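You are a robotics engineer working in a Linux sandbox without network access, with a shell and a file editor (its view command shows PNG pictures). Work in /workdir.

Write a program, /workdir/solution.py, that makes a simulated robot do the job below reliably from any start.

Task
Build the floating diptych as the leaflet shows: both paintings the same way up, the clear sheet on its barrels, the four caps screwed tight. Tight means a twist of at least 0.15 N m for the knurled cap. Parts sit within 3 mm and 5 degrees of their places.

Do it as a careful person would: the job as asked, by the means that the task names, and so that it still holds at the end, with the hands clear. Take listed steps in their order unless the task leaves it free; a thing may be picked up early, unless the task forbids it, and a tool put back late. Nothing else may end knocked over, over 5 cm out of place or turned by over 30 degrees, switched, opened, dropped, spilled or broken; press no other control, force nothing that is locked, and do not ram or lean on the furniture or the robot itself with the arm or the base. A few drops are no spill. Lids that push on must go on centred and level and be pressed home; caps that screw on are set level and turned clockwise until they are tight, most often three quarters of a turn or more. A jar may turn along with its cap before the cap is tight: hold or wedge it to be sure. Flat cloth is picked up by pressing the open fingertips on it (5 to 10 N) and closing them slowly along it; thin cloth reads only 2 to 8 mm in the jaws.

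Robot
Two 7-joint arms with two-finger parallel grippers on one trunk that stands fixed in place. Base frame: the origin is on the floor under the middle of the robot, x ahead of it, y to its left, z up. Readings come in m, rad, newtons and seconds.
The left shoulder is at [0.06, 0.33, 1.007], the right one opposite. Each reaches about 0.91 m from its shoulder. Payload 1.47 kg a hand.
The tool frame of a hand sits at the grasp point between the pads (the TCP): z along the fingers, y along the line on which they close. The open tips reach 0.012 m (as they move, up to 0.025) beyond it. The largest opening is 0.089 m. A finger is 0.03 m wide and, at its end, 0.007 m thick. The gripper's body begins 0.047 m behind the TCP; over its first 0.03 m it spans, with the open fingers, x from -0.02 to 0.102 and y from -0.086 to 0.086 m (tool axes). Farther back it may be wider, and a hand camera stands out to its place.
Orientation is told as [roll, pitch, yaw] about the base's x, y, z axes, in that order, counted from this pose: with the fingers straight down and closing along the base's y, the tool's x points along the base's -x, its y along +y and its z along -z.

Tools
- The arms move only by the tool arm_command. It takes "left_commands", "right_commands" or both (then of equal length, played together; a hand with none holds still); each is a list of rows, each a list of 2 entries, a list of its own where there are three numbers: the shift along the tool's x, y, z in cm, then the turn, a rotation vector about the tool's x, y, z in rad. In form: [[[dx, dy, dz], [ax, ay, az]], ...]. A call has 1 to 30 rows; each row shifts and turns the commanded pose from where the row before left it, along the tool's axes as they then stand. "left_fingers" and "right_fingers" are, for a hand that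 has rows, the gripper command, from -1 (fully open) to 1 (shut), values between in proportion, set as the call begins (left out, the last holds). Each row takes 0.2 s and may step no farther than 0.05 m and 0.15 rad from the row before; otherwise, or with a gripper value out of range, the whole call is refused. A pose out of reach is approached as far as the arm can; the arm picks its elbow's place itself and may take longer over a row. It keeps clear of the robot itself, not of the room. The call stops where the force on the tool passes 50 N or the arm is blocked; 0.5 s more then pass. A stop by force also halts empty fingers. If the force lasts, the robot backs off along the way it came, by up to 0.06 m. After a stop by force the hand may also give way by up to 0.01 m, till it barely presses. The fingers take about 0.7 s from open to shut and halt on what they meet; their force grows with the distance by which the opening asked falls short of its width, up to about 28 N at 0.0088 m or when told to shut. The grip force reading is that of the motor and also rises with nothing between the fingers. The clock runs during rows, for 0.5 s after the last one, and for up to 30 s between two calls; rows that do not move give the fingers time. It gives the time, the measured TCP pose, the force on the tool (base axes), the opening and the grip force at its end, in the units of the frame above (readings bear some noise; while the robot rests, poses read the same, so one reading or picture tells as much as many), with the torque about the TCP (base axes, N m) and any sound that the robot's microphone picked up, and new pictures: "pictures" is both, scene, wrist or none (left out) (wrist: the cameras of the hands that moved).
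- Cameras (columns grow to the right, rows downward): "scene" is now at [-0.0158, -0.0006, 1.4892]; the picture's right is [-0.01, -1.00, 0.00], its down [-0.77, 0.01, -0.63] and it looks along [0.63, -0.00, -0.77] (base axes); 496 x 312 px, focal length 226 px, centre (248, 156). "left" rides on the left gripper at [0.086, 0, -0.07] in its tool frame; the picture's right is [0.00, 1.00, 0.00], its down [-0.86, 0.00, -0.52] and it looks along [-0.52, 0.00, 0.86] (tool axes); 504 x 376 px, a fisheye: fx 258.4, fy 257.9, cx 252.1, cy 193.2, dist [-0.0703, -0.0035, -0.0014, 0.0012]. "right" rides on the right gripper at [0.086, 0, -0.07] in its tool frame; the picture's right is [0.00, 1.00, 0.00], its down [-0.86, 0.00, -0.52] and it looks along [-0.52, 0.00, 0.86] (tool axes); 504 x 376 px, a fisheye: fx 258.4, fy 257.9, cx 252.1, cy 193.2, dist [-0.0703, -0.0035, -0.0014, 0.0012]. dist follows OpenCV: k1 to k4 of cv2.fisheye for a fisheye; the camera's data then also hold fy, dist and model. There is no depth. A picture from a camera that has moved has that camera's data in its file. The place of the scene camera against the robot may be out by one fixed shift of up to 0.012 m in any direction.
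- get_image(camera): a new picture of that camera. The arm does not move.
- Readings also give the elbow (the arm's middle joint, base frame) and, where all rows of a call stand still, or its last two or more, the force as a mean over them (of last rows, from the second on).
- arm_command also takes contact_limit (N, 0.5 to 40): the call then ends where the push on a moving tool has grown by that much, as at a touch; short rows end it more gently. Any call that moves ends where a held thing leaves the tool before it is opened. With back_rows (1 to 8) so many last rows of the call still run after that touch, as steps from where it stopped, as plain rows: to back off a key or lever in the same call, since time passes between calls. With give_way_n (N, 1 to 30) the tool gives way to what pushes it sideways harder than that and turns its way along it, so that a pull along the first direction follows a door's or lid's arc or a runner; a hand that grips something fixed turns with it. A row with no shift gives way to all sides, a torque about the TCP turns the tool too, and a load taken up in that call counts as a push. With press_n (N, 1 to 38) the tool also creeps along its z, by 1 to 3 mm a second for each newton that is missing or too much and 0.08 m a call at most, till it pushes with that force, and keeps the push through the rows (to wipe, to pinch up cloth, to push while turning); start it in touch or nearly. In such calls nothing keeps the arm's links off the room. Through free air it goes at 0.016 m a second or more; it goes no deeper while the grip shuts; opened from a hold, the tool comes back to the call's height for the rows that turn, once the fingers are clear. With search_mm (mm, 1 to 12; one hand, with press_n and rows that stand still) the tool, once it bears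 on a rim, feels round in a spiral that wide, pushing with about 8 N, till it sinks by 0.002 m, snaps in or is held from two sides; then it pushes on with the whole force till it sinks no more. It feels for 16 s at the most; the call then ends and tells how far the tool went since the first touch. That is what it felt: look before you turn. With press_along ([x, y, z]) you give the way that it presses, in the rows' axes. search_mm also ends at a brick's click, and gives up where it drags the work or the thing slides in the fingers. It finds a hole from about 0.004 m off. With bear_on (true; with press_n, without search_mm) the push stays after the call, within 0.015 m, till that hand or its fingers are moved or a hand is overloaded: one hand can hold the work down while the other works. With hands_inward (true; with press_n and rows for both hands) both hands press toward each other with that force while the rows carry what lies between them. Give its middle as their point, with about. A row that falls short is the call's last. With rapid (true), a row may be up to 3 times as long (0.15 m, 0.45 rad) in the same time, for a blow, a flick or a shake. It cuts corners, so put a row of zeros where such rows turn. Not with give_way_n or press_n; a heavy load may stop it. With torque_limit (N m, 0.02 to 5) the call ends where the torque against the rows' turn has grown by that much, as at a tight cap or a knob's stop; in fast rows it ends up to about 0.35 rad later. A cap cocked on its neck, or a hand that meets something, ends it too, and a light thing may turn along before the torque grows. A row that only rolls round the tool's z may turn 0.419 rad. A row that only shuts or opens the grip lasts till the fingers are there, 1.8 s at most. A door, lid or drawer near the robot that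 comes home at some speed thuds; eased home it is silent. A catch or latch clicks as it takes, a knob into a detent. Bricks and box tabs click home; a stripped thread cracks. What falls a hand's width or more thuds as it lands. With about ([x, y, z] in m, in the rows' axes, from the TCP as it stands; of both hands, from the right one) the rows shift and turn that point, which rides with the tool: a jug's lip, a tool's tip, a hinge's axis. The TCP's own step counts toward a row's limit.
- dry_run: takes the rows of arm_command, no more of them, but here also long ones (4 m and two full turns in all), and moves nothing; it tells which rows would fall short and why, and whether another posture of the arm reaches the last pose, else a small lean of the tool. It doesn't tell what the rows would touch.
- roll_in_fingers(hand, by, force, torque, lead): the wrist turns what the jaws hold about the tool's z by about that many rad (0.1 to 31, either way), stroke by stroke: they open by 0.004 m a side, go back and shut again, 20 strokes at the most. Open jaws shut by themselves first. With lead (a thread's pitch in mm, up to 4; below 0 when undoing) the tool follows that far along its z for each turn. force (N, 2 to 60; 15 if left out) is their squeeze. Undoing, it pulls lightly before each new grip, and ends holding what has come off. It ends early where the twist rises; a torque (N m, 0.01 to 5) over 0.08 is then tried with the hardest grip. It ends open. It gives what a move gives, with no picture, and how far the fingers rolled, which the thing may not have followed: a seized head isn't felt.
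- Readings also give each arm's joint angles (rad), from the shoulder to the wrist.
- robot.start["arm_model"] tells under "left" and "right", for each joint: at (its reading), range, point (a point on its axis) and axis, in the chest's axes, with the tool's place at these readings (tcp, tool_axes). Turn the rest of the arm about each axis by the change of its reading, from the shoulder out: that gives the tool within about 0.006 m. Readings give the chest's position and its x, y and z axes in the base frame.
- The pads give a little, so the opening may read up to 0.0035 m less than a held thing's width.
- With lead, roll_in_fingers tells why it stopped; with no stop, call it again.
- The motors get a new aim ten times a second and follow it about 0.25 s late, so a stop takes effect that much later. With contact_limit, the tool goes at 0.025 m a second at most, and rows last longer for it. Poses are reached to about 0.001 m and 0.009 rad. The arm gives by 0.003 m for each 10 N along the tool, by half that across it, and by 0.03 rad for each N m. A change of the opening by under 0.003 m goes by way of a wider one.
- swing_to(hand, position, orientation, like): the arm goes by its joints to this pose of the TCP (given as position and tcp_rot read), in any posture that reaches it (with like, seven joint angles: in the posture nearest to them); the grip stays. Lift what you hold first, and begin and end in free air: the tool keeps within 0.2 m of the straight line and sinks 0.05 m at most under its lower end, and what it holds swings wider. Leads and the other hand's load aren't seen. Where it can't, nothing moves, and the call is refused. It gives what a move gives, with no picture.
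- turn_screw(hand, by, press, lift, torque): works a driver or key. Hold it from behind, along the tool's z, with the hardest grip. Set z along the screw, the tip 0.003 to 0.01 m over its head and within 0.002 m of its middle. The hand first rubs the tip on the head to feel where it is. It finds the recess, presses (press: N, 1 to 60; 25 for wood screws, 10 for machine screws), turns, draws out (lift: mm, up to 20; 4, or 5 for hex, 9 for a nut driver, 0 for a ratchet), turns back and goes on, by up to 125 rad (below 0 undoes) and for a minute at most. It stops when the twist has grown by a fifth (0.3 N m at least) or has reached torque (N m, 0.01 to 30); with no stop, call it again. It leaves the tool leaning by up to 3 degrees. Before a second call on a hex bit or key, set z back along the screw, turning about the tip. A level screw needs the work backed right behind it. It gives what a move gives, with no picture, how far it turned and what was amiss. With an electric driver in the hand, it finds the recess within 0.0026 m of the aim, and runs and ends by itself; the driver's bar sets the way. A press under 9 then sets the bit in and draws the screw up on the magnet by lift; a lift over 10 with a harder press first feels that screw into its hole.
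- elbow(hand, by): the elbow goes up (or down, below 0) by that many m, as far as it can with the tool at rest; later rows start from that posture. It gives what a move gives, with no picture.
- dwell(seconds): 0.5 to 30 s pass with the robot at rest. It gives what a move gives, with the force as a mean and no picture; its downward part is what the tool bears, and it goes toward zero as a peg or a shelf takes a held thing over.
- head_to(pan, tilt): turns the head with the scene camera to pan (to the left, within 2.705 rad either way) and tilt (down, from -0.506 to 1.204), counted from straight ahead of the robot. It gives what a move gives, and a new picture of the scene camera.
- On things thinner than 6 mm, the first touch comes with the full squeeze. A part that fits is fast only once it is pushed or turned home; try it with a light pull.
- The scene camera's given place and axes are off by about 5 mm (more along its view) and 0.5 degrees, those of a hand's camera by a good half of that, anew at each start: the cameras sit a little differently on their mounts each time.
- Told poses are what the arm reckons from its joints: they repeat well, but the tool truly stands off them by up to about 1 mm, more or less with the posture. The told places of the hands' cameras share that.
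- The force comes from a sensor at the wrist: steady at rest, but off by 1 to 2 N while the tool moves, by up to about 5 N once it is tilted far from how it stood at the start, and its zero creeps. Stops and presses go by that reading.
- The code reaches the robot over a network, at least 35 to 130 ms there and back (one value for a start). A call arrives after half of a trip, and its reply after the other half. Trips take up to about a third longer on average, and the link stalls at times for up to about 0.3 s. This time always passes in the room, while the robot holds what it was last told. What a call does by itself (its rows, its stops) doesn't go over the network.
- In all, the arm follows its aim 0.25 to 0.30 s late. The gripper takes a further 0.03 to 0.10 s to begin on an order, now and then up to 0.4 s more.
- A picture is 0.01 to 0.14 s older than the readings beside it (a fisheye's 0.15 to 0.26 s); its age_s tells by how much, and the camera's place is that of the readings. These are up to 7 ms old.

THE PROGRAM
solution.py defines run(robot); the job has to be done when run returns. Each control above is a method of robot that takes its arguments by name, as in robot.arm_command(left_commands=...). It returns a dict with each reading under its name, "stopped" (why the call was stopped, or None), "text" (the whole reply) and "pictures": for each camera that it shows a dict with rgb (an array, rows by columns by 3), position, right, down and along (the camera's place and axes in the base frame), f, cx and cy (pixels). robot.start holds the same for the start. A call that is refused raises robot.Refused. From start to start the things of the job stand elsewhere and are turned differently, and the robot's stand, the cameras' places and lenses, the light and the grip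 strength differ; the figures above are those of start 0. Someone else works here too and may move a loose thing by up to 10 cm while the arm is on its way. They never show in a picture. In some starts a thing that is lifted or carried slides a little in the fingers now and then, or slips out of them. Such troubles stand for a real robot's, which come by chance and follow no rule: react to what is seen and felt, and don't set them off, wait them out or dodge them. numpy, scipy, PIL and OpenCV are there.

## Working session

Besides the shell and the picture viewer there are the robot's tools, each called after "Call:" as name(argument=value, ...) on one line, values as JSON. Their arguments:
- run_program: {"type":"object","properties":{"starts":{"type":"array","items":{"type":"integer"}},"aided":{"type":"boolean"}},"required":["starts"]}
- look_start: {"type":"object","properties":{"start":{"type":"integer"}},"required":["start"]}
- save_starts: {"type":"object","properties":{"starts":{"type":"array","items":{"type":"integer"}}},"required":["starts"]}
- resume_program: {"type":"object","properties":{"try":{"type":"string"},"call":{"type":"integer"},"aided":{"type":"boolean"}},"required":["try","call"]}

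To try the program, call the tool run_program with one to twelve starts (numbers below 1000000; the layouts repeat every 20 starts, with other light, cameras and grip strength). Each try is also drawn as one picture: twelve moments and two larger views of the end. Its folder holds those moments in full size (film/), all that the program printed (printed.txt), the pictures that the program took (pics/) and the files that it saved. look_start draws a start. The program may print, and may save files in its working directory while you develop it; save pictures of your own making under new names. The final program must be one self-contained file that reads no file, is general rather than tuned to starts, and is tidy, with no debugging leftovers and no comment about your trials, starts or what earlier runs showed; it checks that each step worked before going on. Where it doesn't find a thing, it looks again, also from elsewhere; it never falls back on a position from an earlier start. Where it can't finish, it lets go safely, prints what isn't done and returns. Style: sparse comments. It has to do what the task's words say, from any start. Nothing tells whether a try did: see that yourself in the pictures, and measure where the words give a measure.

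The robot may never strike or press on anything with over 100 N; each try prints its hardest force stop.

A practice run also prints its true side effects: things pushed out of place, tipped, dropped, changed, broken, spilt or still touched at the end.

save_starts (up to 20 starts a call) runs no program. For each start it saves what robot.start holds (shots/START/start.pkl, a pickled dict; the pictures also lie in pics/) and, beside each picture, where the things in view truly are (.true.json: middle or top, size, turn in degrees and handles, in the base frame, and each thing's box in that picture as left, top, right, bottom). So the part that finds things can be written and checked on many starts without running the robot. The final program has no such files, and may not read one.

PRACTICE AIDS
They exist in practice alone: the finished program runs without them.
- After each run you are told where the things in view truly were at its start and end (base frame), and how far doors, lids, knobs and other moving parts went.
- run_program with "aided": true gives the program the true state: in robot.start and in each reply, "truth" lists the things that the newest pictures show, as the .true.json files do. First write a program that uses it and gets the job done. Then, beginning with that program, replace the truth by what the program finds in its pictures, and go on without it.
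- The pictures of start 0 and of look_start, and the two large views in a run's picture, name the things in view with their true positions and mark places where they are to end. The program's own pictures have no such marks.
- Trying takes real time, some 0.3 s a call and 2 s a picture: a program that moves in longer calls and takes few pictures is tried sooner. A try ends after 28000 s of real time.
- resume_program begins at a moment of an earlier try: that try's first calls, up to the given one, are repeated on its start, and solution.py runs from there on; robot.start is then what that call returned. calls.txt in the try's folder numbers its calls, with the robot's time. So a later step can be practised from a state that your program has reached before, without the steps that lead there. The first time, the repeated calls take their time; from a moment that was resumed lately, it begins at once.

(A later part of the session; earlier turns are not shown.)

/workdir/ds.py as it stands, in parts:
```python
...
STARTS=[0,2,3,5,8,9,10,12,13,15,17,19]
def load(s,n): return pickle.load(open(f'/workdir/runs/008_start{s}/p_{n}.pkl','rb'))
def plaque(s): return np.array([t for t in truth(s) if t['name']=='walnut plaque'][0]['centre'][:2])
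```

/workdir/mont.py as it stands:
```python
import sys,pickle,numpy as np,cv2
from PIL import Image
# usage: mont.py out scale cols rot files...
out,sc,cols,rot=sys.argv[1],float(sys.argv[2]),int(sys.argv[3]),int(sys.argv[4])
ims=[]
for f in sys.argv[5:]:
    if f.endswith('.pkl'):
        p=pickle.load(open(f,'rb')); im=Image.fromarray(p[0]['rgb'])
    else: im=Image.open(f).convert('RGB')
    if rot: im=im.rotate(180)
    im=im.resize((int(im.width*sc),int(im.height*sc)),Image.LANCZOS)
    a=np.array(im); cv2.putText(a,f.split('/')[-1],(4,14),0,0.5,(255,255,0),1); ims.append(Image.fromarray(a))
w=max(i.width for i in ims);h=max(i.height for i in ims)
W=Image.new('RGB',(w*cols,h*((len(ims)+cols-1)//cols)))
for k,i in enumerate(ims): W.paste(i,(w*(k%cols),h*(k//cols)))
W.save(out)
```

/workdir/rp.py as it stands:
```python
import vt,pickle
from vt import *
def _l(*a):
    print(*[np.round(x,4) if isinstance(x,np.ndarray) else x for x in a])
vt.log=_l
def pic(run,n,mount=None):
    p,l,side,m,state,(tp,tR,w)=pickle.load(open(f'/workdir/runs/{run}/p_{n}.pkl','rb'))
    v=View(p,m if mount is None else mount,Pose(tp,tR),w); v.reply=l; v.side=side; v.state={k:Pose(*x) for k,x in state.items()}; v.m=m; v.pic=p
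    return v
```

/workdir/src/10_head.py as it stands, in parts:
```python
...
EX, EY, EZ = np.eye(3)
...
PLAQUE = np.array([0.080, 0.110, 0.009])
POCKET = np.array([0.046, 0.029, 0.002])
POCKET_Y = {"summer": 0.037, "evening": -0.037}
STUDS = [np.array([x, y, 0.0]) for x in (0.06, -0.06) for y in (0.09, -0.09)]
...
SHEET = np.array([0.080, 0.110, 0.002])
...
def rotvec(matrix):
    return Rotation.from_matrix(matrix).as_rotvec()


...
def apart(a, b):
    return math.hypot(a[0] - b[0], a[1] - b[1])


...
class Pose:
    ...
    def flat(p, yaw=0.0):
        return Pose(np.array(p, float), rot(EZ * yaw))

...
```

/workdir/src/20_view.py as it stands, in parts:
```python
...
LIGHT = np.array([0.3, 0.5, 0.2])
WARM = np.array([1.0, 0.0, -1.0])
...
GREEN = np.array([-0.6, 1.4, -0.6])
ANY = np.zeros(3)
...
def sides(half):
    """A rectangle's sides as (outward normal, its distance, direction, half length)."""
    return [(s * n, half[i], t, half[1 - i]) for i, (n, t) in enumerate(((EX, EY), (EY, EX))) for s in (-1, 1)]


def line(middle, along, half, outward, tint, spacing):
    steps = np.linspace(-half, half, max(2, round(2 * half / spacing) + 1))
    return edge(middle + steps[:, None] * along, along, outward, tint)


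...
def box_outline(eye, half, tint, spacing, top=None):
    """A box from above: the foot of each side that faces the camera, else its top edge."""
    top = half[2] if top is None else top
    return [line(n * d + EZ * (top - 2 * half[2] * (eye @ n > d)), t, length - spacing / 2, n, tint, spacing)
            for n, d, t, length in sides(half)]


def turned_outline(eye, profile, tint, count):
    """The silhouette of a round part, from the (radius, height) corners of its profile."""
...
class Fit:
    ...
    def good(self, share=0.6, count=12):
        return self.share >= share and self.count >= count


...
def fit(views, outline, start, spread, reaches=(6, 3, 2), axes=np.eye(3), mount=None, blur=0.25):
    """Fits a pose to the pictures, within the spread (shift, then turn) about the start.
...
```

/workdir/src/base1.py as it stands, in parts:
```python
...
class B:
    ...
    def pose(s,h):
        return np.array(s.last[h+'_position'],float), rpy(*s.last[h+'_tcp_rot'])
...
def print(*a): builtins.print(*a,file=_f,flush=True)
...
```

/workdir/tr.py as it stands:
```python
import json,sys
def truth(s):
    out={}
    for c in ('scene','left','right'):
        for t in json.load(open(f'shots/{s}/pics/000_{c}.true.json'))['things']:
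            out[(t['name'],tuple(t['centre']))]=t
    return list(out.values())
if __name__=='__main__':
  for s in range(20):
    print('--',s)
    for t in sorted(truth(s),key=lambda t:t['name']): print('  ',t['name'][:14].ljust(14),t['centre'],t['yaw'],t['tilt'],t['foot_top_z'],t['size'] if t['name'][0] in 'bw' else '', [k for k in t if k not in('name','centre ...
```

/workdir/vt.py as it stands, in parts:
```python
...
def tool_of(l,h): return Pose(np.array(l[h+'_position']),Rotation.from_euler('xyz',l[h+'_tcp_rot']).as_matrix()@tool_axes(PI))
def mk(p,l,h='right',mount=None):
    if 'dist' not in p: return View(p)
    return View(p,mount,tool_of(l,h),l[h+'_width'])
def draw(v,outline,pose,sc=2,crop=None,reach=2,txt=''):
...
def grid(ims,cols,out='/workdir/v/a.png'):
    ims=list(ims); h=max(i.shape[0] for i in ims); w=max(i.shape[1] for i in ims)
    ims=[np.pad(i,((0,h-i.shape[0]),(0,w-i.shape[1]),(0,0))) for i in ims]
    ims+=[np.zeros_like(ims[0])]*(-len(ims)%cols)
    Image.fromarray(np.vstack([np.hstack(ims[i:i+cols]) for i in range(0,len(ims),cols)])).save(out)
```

View /workdir/v/a.png

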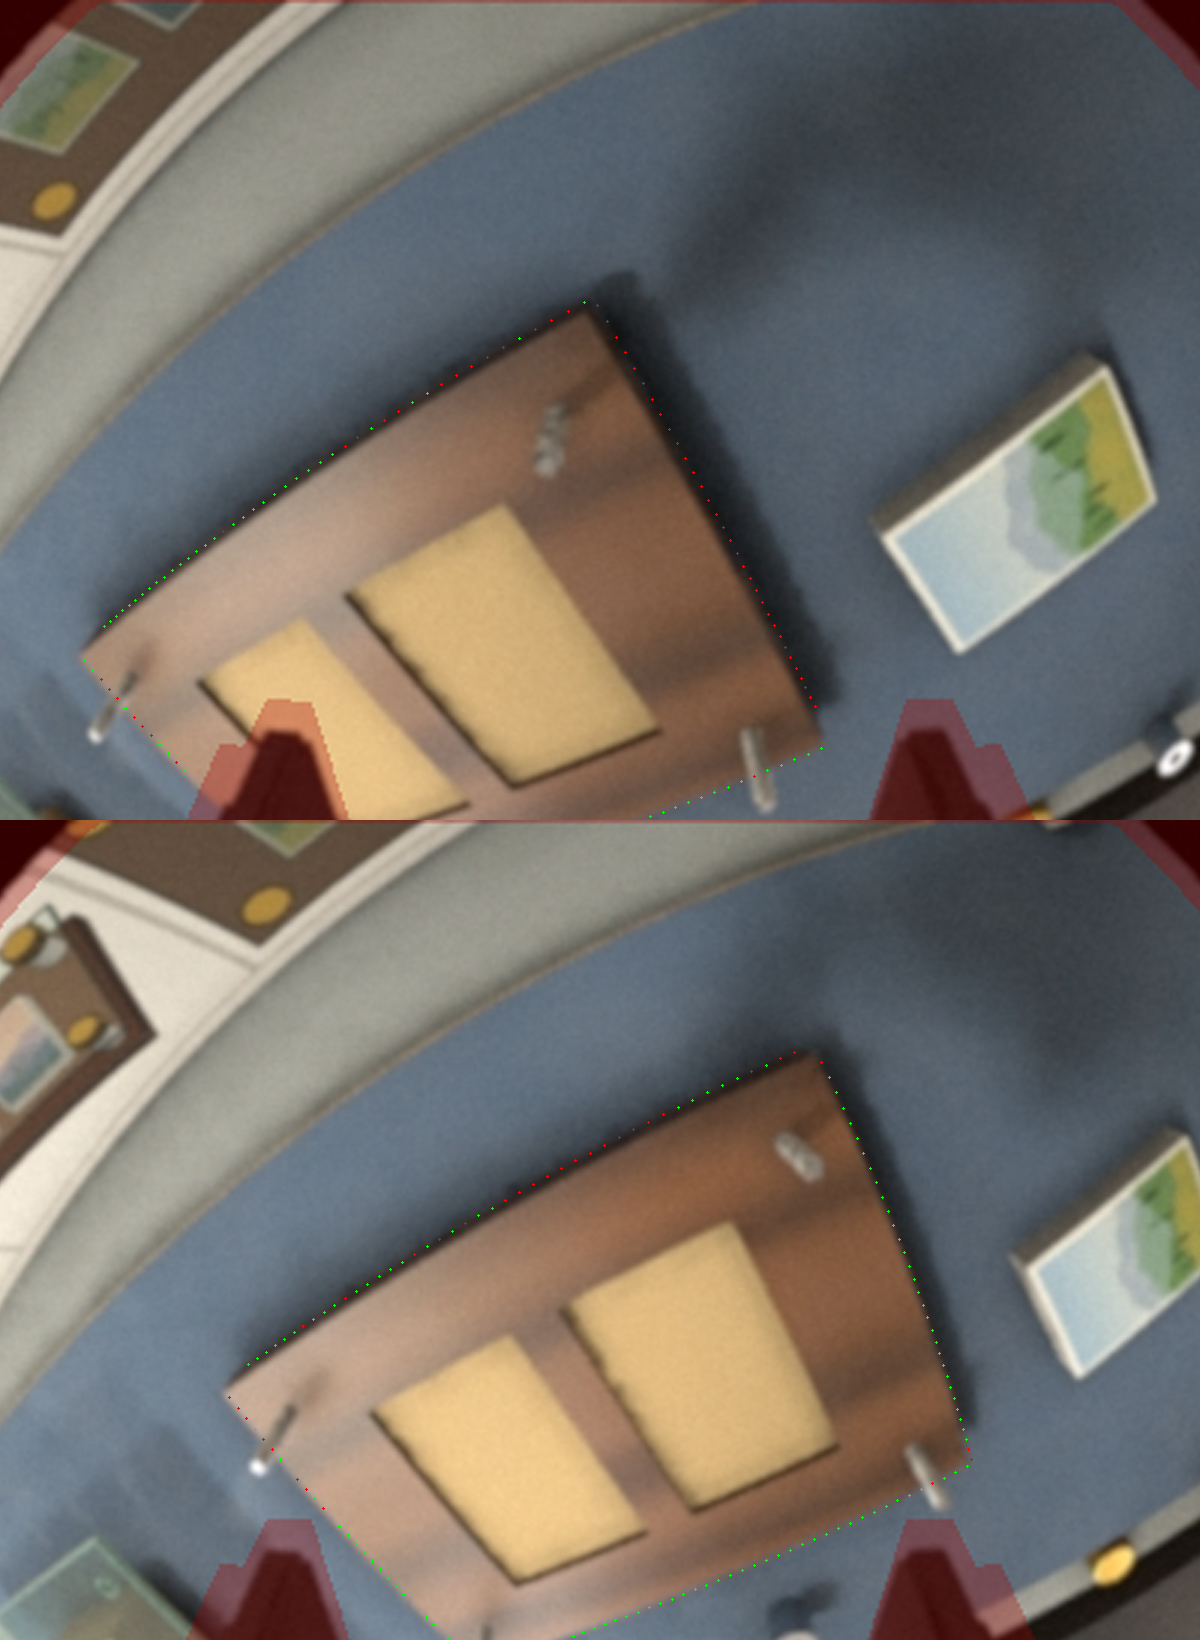

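```bash
cd /workdir && cat ds.py t1.py && python - <<'EOF'
from rp import *
s=STARTS[0]
for k,(p,l,h,*rest) in enumerate(load(s)):
    print(k,h,rest, None if 'dist' not in p else (np.round(tool_of(l,h).p,3), np.round(tool_of(l,h).yaw,2), round(tool_of(l,h).tilt,2), l[h+'_width']))
EOF
```

```text
import pickle,glob,sys,json,numpy as np
sys.path.insert(0,'/workdir/src')
from tr import truth
STARTS=[0,2,3,5,8,9,10,12,13,15,17,19]
def load(s,n): return pickle.load(open(f'/workdir/runs/008_start{s}/p_{n}.pkl','rb'))
def plaque(s): return np.array([t for t in truth(s) if t['name']=='walnut plaque'][0]['centre'][:2])
from vt import *
M={};E=[]
for s in STARTS:
  for h in('right','left'):
    vs=[mk(*load(s,f'c{h[0]}{k}'),h) for k in range(4)]
    P=Pose.flat([*plaque(s),0.767]); ol=plaque_outline([])
    f=fit(vs,ol,P,[0.01]*3+[0.003,0.003,0.05],(12,8,4,2,2),mount=np.zeros(6),blur=1e-3); M[s,h]=f.mount
    per=[fit([v],ol,f.pose,[0.01]*3+[0.03]*3,(3,2),blur=1e-3) for v in vs]
    print(s,h[0],(f.pose.p-P.p)*1000,rotvec(f.pose.R)*1000,'sh %.2f'%f.share,f.mount*1000,'per',np.abs([q.pose.p-f.pose.p for q in per]).max(0)*1000,'%.2f'%min(q.share for q in per))
    E.append(np.r_[f.pose.p-P.p,rotvec(f.pose.R),f.mount]*1000)
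print(np.mean(E,0),np.std(E,0),sep='\n')
pickle.dump(M,open('mounts.pkl','wb'))Traceback (most recent call last):
  File "<stdin>", line 3, in <module>
TypeError: load() missing 1 required positional argument: 'n'
```

```bash
cd /workdir && ls runs/008_start0/ | tr '\n' ' ' && python - <<'EOF'
from rp import *
import glob
s=STARTS[0]
for f in sorted(glob.glob('runs/008_start0/p_*.pkl')):
    n=f.split('p_')[1][:-4]; p,l=load(s,n)
    if 'dist' in p: print(n,np.round(p['position'],3),np.round(p['along'],2))
EOF
python mont.py v/a.png 1 3 0 runs/008_start{2,3,5,8,9,10,12,13,15}/p_cr1.pkl
```

```text
calls.txt film film.png log.txt p_cl0.pkl p_cl1.pkl p_cl2.pkl p_cl3.pkl p_cr0.pkl p_cr1.pkl p_cr2.pkl p_cr3.pkl p_head.pkl p_o0.pkl p_o1.pkl p_o2.pkl p_o3.pkl p_o4.pkl p_o5.pkl p_o6.pkl p_o7.pkl p_o8.pkl p_o9.pkl p_sh0.pkl p_sh1.pkl p_sv0.pkl p_sv1.pkl p_sv2.pkl pics printed.txt solution.py cl0 [ 0.59 -0.01  0.94] [ 0.44  0.27 -0.85]
cl1 [ 0.68 -0.01  0.94] [-0.45  0.25 -0.86]
cl2 [0.63 0.02 0.98] [-0.04  0.03 -1.  ]
cl3 [0.63 0.07 0.94] [ 0.01 -0.52 -0.86]
cr0 [ 0.62 -0.04  0.94] [-0.01  0.51 -0.86]
cr1 [0.66 0.05 0.94] [-0.44 -0.27 -0.86]
cr2 [0.61 0.01 0.98] [-0.04 -0.03 -1.  ]
cr3 [0.57 0.04 0.94] [ 0.45 -0.25 -0.86]
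o0 [ 0.65 -0.09  0.91] [ 0.07 -0.51 -0.86]
o1 [ 0.75 -0.28  0.92] [ 0.06  0.   -1.  ]
o2 [ 0.73 -0.26  0.9 ] [-0.35 -0.38 -0.86]
o3 [ 0.77 -0.33  0.91] [ 0.06 -0.   -1.  ]
o4 [ 0.78 -0.48  0.89] [-0.51 -0.05 -0.86]
o5 [ 0.54 -0.4   0.89] [-0.35 -0.38 -0.86]
o6 [ 0.47 -0.16  0.89] [-0.36 -0.37 -0.85]
o7 [ 0.48 -0.03  0.9 ] [-0.01 -0.52 -0.85]
o8 [0.4  0.01 0.9 ] [ 0.29 -0.43 -0.85]
o9 [0.42 0.23 0.91] [ 0.25 -0.45 -0.85]
sh0 [0.68 0.32 0.98] [-0.52  0.   -0.85]
sh1 [0.62 0.26 0.98] [ 0.    0.52 -0.85]
sv0 [ 0.58 -0.47  1.05] [ 0.    0.52 -0.85]
sv1 [ 0.75 -0.45  1.05] [-0.    0.52 -0.86]
sv2 [ 0.62 -0.22  1.05] [-0.    0.52 -0.86]
```

View /workdir/v/a.png

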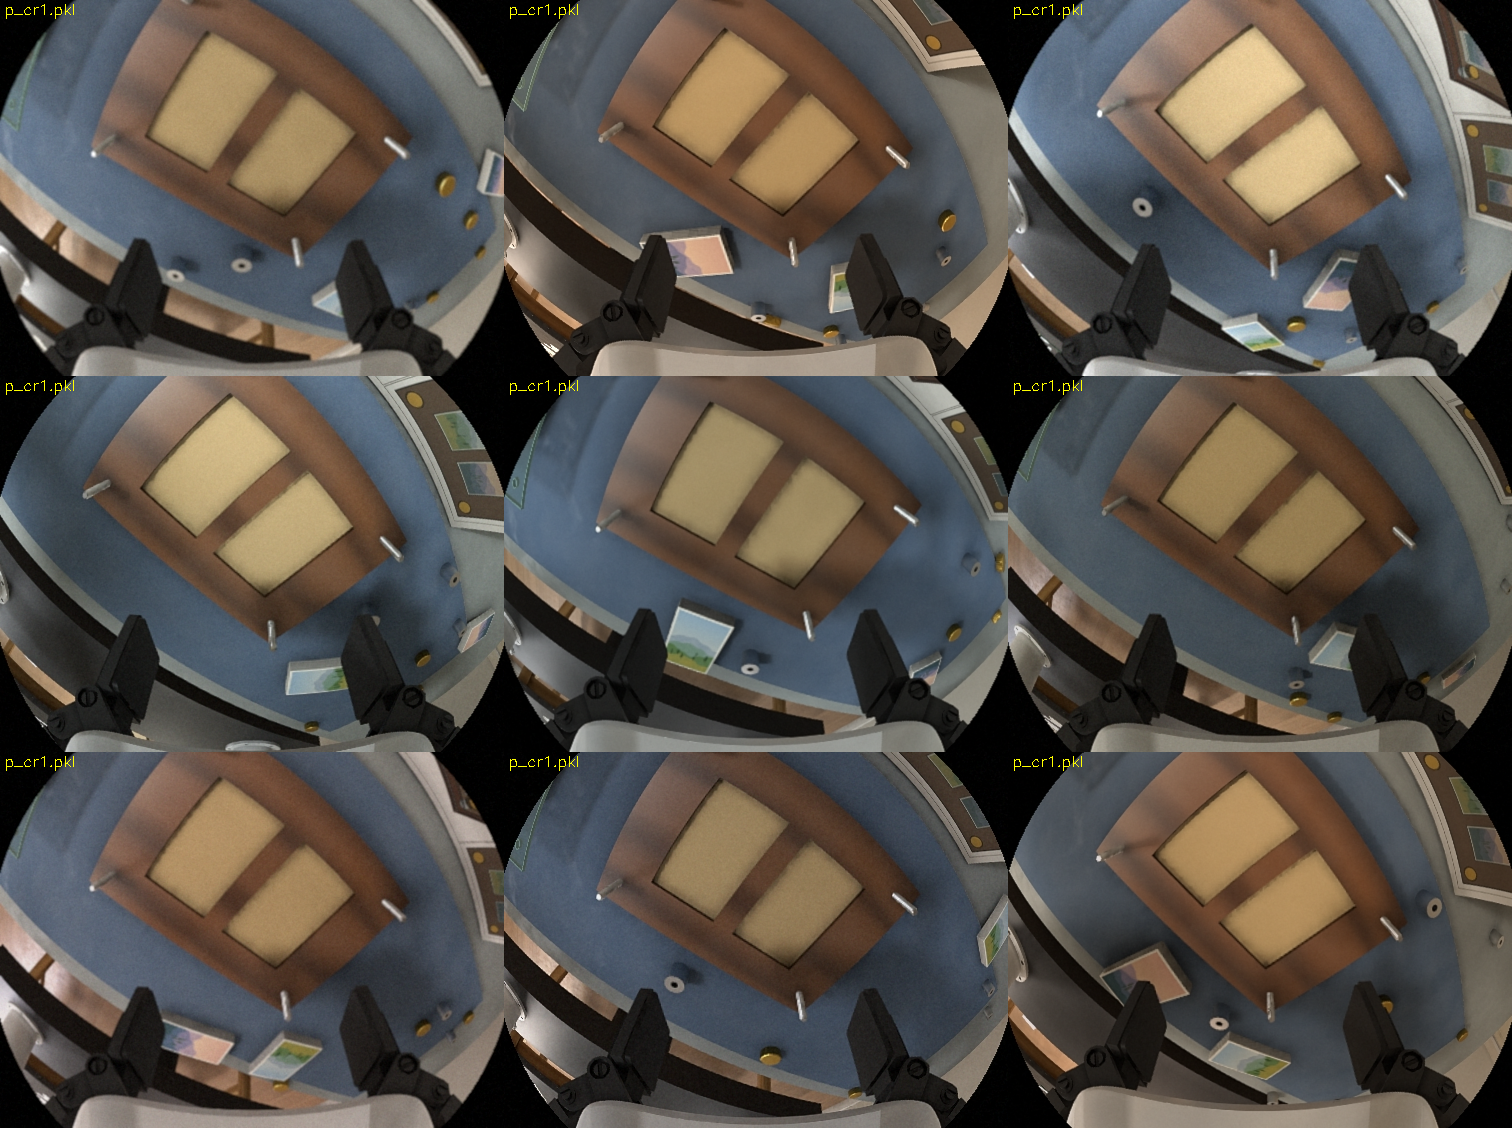

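```bash
cd /workdir && cat > t11.py <<'EOF'
from rp import *
from tr import truth
def top_only(eye):
    return [line(n*d,t,length-0.003,n,WARM,0.005) for n,d,t,length in sides(PLAQUE)]
def back_only(eye):
    return [line(n*d,t,length-0.003,n,WARM,0.005) for n,d,t,length in sides(PLAQUE) if eye@n<d]
def rims(eye):
    return [line(EY*y+n*d,t,length-0.004,n,LIGHT,0.005) for y in POCKET_Y.values() for n,d,t,length in sides(POCKET) if (eye-EY*y)@n>d+0.3*eye[2]]
V={'old':plaque_outline,'top':top_only,'back':back_only,'top+rims':lambda e:top_only(e)+rims(e)}
for name,ol in V.items():
  for zs in (0.02,1e-5):
    E=[];PZ=[];SZ=[];BX=[]
    for s in STARTS:
        T=truth(s); M={}
        for h in('right','left'):
            vs=[mk(*load(s,f'c{h[0]}{k}'),h) for k in range(4)]
            P=Pose.flat([*plaque(s),0.767])
            f=fit(vs,ol,P,[0.01,0.01,zs,0.001,0.001,0.05],(12,8,4,2,2),mount=np.zeros(6),blur=1e-3); M[h]=f.mount
            E.append(np.r_[f.pose.p-P.p,rotvec(f.pose.R),f.mount,f.share/1000]*1000)
        for k in range(10):
            try: v=mk(*load(s,f'o{k}'),'right',M['right'])
            except Exception: continue
            for t in T:
                if 'painting' in t['name'] and t['tilt']<1 and apart(t['centre'],v.tool.p)<0.03:
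                    P=Pose.flat([*t['centre'][:2],0.7565],math.radians(t['yaw']+90))
                    g=fit([v],painting_outline,P,[0.004]*3+[1e-3,1e-3,0.05],(6,4,2,2))
                    if g.good(0.8): PZ.append((g.pose.p-P.p)*1e3)
        t=[t for t in T if 'sheet' in t['name']][0]
        for k in range(2):
            v=mk(*load(s,f'sh{k}'),'left',M['left']); P=Pose.flat(t['centre'])
            g=fit([v],sheet_outline,P,[0.004]*3+[1e-3,1e-3,0.05],(6,4,2,2))
            if g.good(0.7): SZ.append((g.pose.p-P.p)*1e3)
    print(name,zs,'\n  cal mean',np.mean(E,0),'\n  cal std ',np.std(E,0),'\n  painting',len(PZ),np.mean(PZ,0),np.std(PZ,0),' sheet',len(SZ),np.mean(SZ,0),np.std(SZ,0))
EOF
python t11.py
```

```text
old 0.02 
  cal mean [-0.01 -0.13 -0.88  0.51  0.24 -2.06  0.08  0.54 -1.13  0.33 -2.05  0.84  0.95] 
  cal std  [0.61 0.46 1.02 0.65 0.68 6.43 1.98 2.17 3.14 4.57 6.17 6.21 0.05] 
  painting 17 [0.36 0.23 0.31] [0.53 0.82 1.48]  sheet 24 [ 0.45 -1.12  2.  ] [0.79 2.36 0.67]
old 1e-05 
  cal mean [-0.06 -0.12 -0.    0.58  0.21 -2.26 -0.21  1.35 -1.85  2.24 -1.05  1.35  0.93] 
  cal std  [0.63 0.43 0.   0.61 0.61 7.02 1.75 2.24 3.18 4.29 5.05 6.61 0.05] 
  painting 18 [0.29 0.11 0.18] [0.57 0.68 2.14]  sheet 24 [ 0.5  -1.23  3.23] [0.81 2.39 0.31]
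top 0.02 
  cal mean [-0.01 -0.12 -0.88  0.52  0.23 -2.12  0.08  0.53 -1.13  0.33 -2.06  0.9   0.95] 
  cal std  [0.61 0.46 1.02 0.65 0.67 6.48 1.97 2.17 3.14 4.56 6.18 6.26 0.05] 
  painting 17 [0.35 0.22 0.3 ] [0.53 0.82 1.49]  sheet 24 [ 0.45 -1.12  2.  ] [0.79 2.36 0.67]
top 1e-05 
  cal mean [-0.06 -0.12 -0.    0.58  0.22 -2.31 -0.21  1.35 -1.85  2.23 -1.05  1.38  0.93] 
  cal std  [0.63 0.43 0.   0.61 0.61 7.06 1.75 2.23 3.18 4.28 5.07 6.65 0.05] 
  painting 18 [0.29 0.11 0.17] [0.57 0.68 2.14]  sheet 24 [ 0.5  -1.23  3.23] [0.81 2.39 0.31]
back 0.02 
  cal mean [-0.01 -0.12 -0.88  0.52  0.23 -2.12  0.08  0.53 -1.13  0.33 -2.06  0.9   0.95] 
  cal std  [0.61 0.46 1.02 0.65 0.67 6.48 1.97 2.17 3.14 4.56 6.18 6.26 0.05] 
  painting 17 [0.35 0.22 0.3 ] [0.53 0.82 1.49]  sheet 24 [ 0.45 -1.12  2.  ] [0.79 2.36 0.67]
back 1e-05 
  cal mean [-0.06 -0.12 -0.    0.58  0.22 -2.31 -0.21  1.35 -1.85  2.23 -1.05  1.38  0.93] 
  cal std  [0.63 0.43 0.   0.61 0.61 7.06 1.75 2.23 3.18 4.28 5.07 6.65 0.05] 
  painting 18 [0.29 0.11 0.17] [0.57 0.68 2.14]  sheet 24 [ 0.5  -1.23  3.23] [0.81 2.39 0.31]
top+rims 0.02 
  cal mean [-0.01 -0.15 -0.86  0.58  0.2  -1.74  0.06  0.49 -1.17  0.18 -1.92  0.59  0.95] 
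  cal std  [0.61 0.45 0.98 0.7  0.65 6.78 1.94 2.1  3.12 4.27 6.12 6.28 0.05] 
  painting 17 [0.33 0.23 0.39] [0.52 0.81 1.34]  sheet 24 [ 0.47 -1.13  1.99] [0.8  2.36 0.61]
top+rims 1e-05 
  cal mean [-0.06 -0.13 -0.    0.65  0.17 -2.11 -0.16  1.21 -1.88  1.76 -1.21  1.18  0.93] 
  cal std  [0.63 0.43 0.   0.69 0.62 7.3  1.75 2.21 3.19 4.13 5.38 6.84 0.05] 
  painting 18 [0.25 0.14 0.17] [0.56 0.68 2.14]  sheet 24 [ 0.52 -1.23  3.19] [0.82 2.39 0.3 ]
```

```bash
cd /workdir && cat > t11.py <<'EOF'
from rp import *
from tr import truth
ol=plaque_outline
print([t for t in truth(0) if 'sheet' in t['name'] or 'plaque' in t['name'] or 'summer' in t['name']])
for s in STARTS:
    T=truth(s); M={}; out=[]
    for h in('right','left'):
        vs=[mk(*load(s,f'c{h[0]}{k}'),h) for k in range(4)]
        P=Pose.flat([*plaque(s),0.767])
        f=fit(vs,ol,P,[0.01,0.01,1e-5,0.001,0.001,1e-4],(12,8,4,2,2),mount=np.zeros(6),blur=1e-3); M[h]=f.mount
        out+=[h[0],round(f.share,2)]
    for k in range(10):
        try: v=mk(*load(s,f'o{k}'),'right',M['right'])
        except Exception: continue
        for t in T:
            if 'painting' in t['name'] and t['tilt']<1 and apart(t['centre'],v.tool.p)<0.03:
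                P=Pose.flat([*t['centre'][:2],t['centre'][2]+0.0005],math.radians(t['yaw']+90))
                g=fit([v],painting_outline,P,[0.004]*3+[1e-3,1e-3,0.05],(6,4,2,2))
                if g.good(0.8): out+=['P',(g.pose.p-P.p)*1e3]
    t=[t for t in T if 'sheet' in t['name']][0]
    for k in range(2):
        v=mk(*load(s,f'sh{k}'),'left',M['left']); P=Pose.flat(t['centre'])
        g=fit([v],sheet_outline,P,[0.004]*3+[1e-3,1e-3,0.05],(6,4,2,2))
        out+=['S',(g.pose.p-P.p)*1e3,round(g.share,2)]
    print(s,*out)
P=Pose.flat(t['centre'])
grid([draw(mk(*load(s,f'sh{k}'),'left',M['left']),sheet_outline,P,sc=3)[:900,200:1400] for k in (0,1)],1)
EOF
python t11.py
```

```text
[{'name': 'summer painting', 'centre': [0.487, 0.153, 0.756], 'size': [0.056, 0.09, 0.015], 'yaw': -51.0, 'tilt': 0, 'foot_top_z': [0.749, 0.764], 'box': [489, 175, 500, 207]}, {'name': 'clear cover sheet', 'centre': [0.625, 0.32, 0.796], 'size': [0.22, 0.16, 0.004], 'yaw': -90.0, 'tilt': 0, 'foot_top_z': [0.794, 0.798], 'box': [483, 210, 517, 250]}, {'name': 'walnut plaque', 'centre': [0.635, 0.02, 0.774], 'size': [0.22, 0.16, 0.051], 'yaw': -90.0, 'tilt': 0, 'foot_top_z': [0.749, 0.8], 'box': [427, 209, 488, 264]}]
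0 r 0.93 l 0.83 P [ 0.78 -0.66  0.69] P [ 0.86 -0.03  1.04] S [0.64 0.23 3.05] 1.0 S [-0.79 -0.86  2.76] 0.93
2 r 0.95 l 0.95 P [0.64 0.38 0.46] S [1.99 0.74 3.27] 0.97 S [ 1.04 -0.27  3.39] 0.84
3 r 0.89 l 0.94 P [-0.62  0.84  1.33] P [-0.01  1.14  1.52] S [ 0.32 -0.    3.27] 0.99 S [-0.57 -1.25  3.29] 0.96
5 r 0.97 l 0.94 P [-0.51  0.08  0.63] P [-0.13 -0.17  0.47] S [1.36 0.21 2.92] 0.99 S [ 0.85 -7.44  2.96] 0.98
8 r 0.94 l 0.97 P [0.27 1.09 0.79] S [ 0.81 -0.27  3.05] 1.0 S [-0.13 -1.1   2.9 ] 1.0
9 r 0.98 l 0.95 P [-0.47  0.92  1.12] P [0.56 0.36 0.86] S [0.37 0.15 3.65] 0.97 S [-0.76 -6.95  3.34] 0.98
10 r 0.92 l 0.97 P [ 1.11 -0.96 -0.07] P [ 0.4  -0.91  0.6 ] S [1.73 0.7  3.38] 0.97 S [ 0.48 -7.41  3.14] 0.94
12 r 0.77 l 0.91 P [0.32 0.48 0.32] P [-0.09  0.33  0.78] S [ 0.3  -0.04  3.23] 0.99 S [-0.6  -1.24  3.74] 0.92
13 r 0.88 l 0.95 S [1.49 0.73 2.67] 1.0 S [ 0.6  -0.34  2.82] 1.0
15 r 0.93 l 0.98 P [ 0.48 -0.8   0.1 ] P [ 1.05 -0.13  0.18] S [ 1.56 -0.59  3.44] 1.0 S [ 0.07 -1.45  2.8 ] 0.9
17 r 0.94 l 0.81 S [1.23 0.52 3.58] 0.96 S [ 0.08 -1.64  3.23] 0.77
19 r 0.94 l 0.98 P [ 1.1 -0.7  1.2] P [ 0.53 -1.09 -0.25] S [ 0.48 -0.34  3.3 ] 1.0 S [-0.37 -1.07  3.09] 0.78
```

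View /workdir/v/a.png

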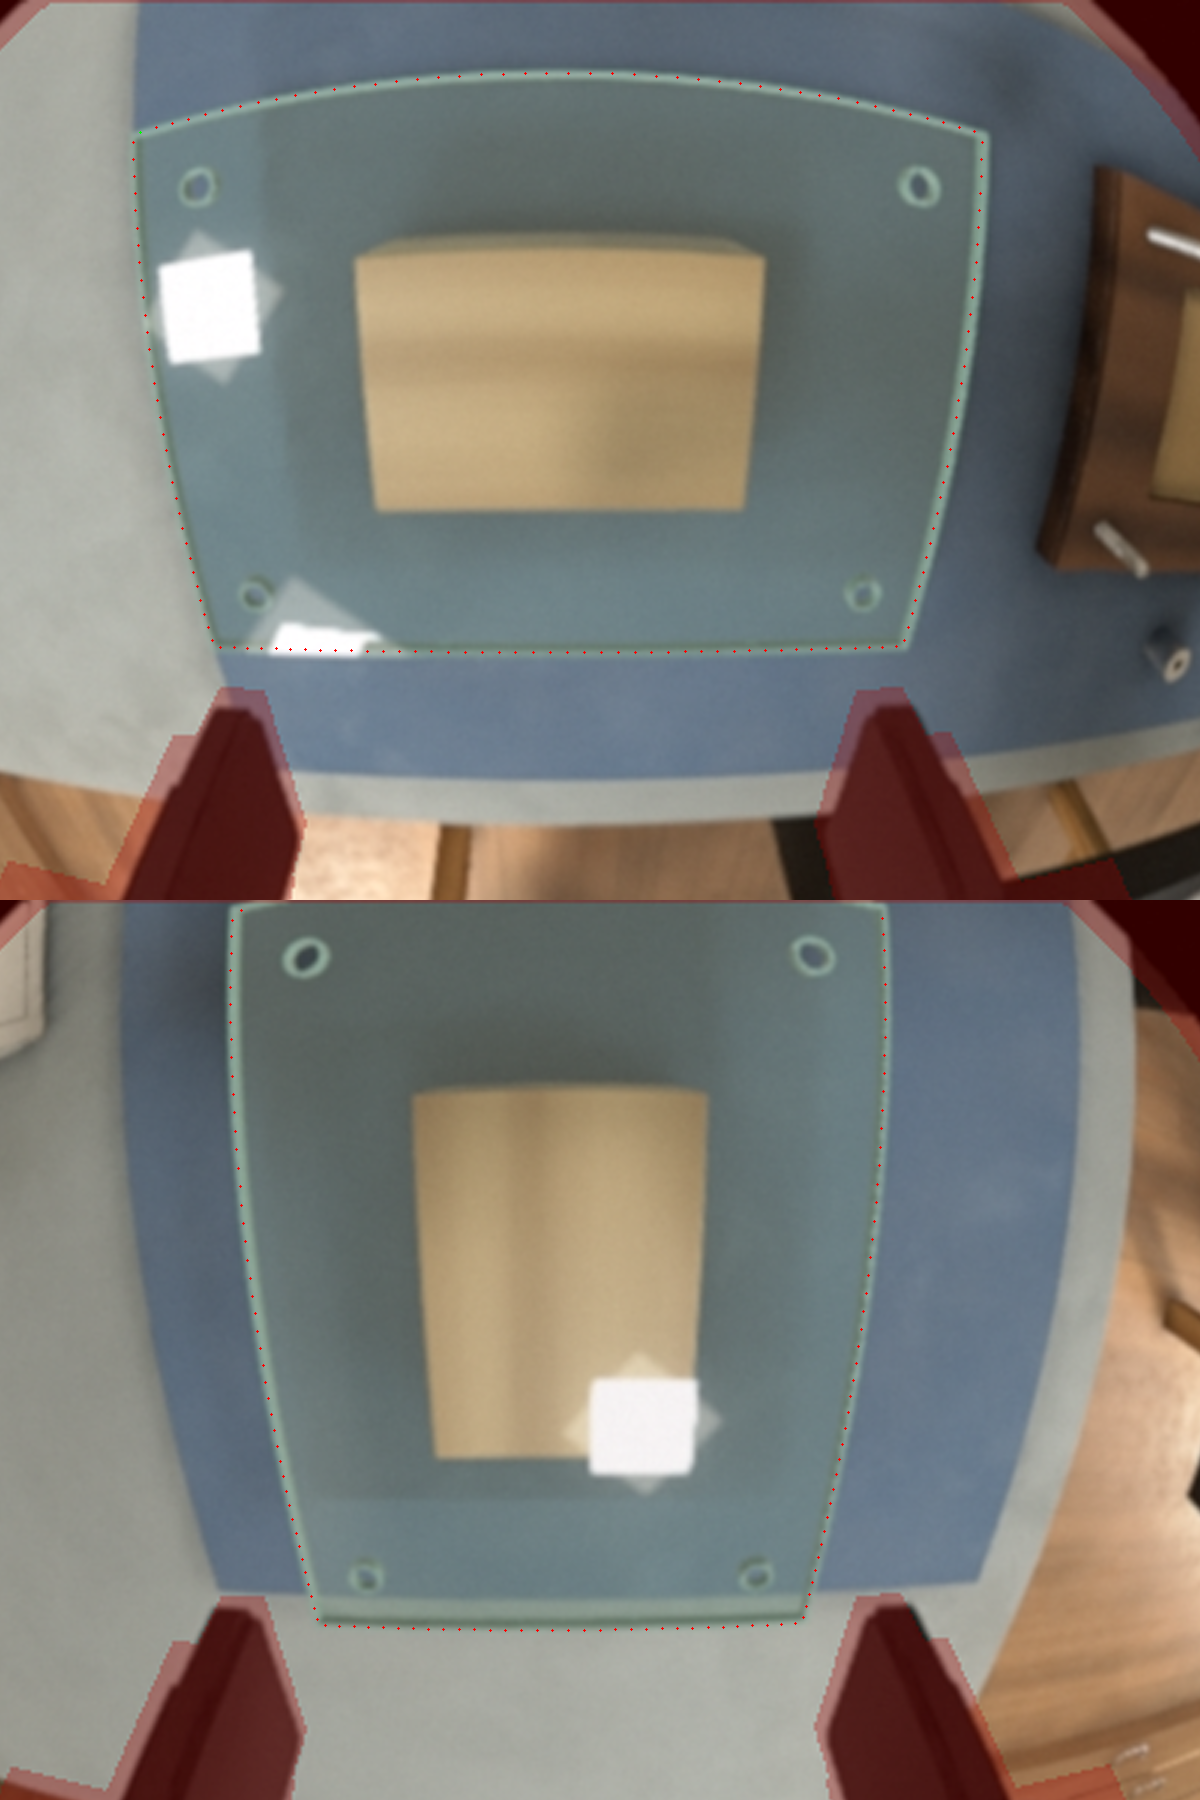

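```bash
cd /workdir && cat > t12.py <<'EOF'
from rp import *
from tr import truth
ol=plaque_outline
M={}
for s in STARTS:
    for h in('right','left'):
        vs=[mk(*load(s,f'c{h[0]}{k}'),h) for k in range(4)]
        f=fit(vs,ol,Pose.flat([*plaque(s),0.767]),[0.01,0.01,1e-5,0.001,0.001,1e-4],(12,8,4,2,2),mount=np.zeros(6),blur=1e-3); M[s,h]=f.mount; M[s,h,'P']=f.pose
pickle.dump(M,open('mounts.pkl','wb'))
for m,mz in ((0.0,0),(0.0006,0.0002),(0.001,0.0002),(0.0012,0.0002),(0.0015,0.0002)):
    out=[]
    for s in STARTS:
        t=[t for t in truth(s) if 'sheet' in t['name']][0]
        v=mk(*load(s,f'sh0'),'left',M[s,'left']); P=Pose.flat(t['centre'])
        g=fit([v],lambda e:box_outline(e,SHEET+[m,m,mz],GREEN,0.005),P,[0.004]*3+[1e-3,1e-3,0.05],(6,4,2,2),blur=1e-3)
        out.append(np.r_[(g.pose.p-P.p)*1e3,g.share])
    print(m,np.mean(out,0),np.std(out,0))
ims=[]
for s in STARTS[:6]:
    v=mk(*load(s,'cr0'),'right',M[s,'right'])
    for st in STUDS:
        P=M[s,'right','P']@Pose.flat(st+EZ*0.02)
        ims.append(draw(v,lambda e:turned_outline(e,[(0.003,-0.02),(0.003,0.013)],ANY,30),P,sc=5,crop=24))
grid(ims,6)
EOF
python t12.py
```

```text
0.0 [1.03 0.17 3.28 0.99] [0.58 0.42 0.3  0.01]
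0.0006 [0.63 0.1  1.88 0.99] [0.58 0.42 0.29 0.02]
0.001 [0.35 0.03 1.06 0.98] [0.58 0.41 0.29 0.02]
0.0012 [ 0.21 -0.01  0.64  0.97] [0.58 0.41 0.3  0.03]
0.0015 [ 0.01 -0.08  0.    0.95] [0.58 0.41 0.3  0.04]
```

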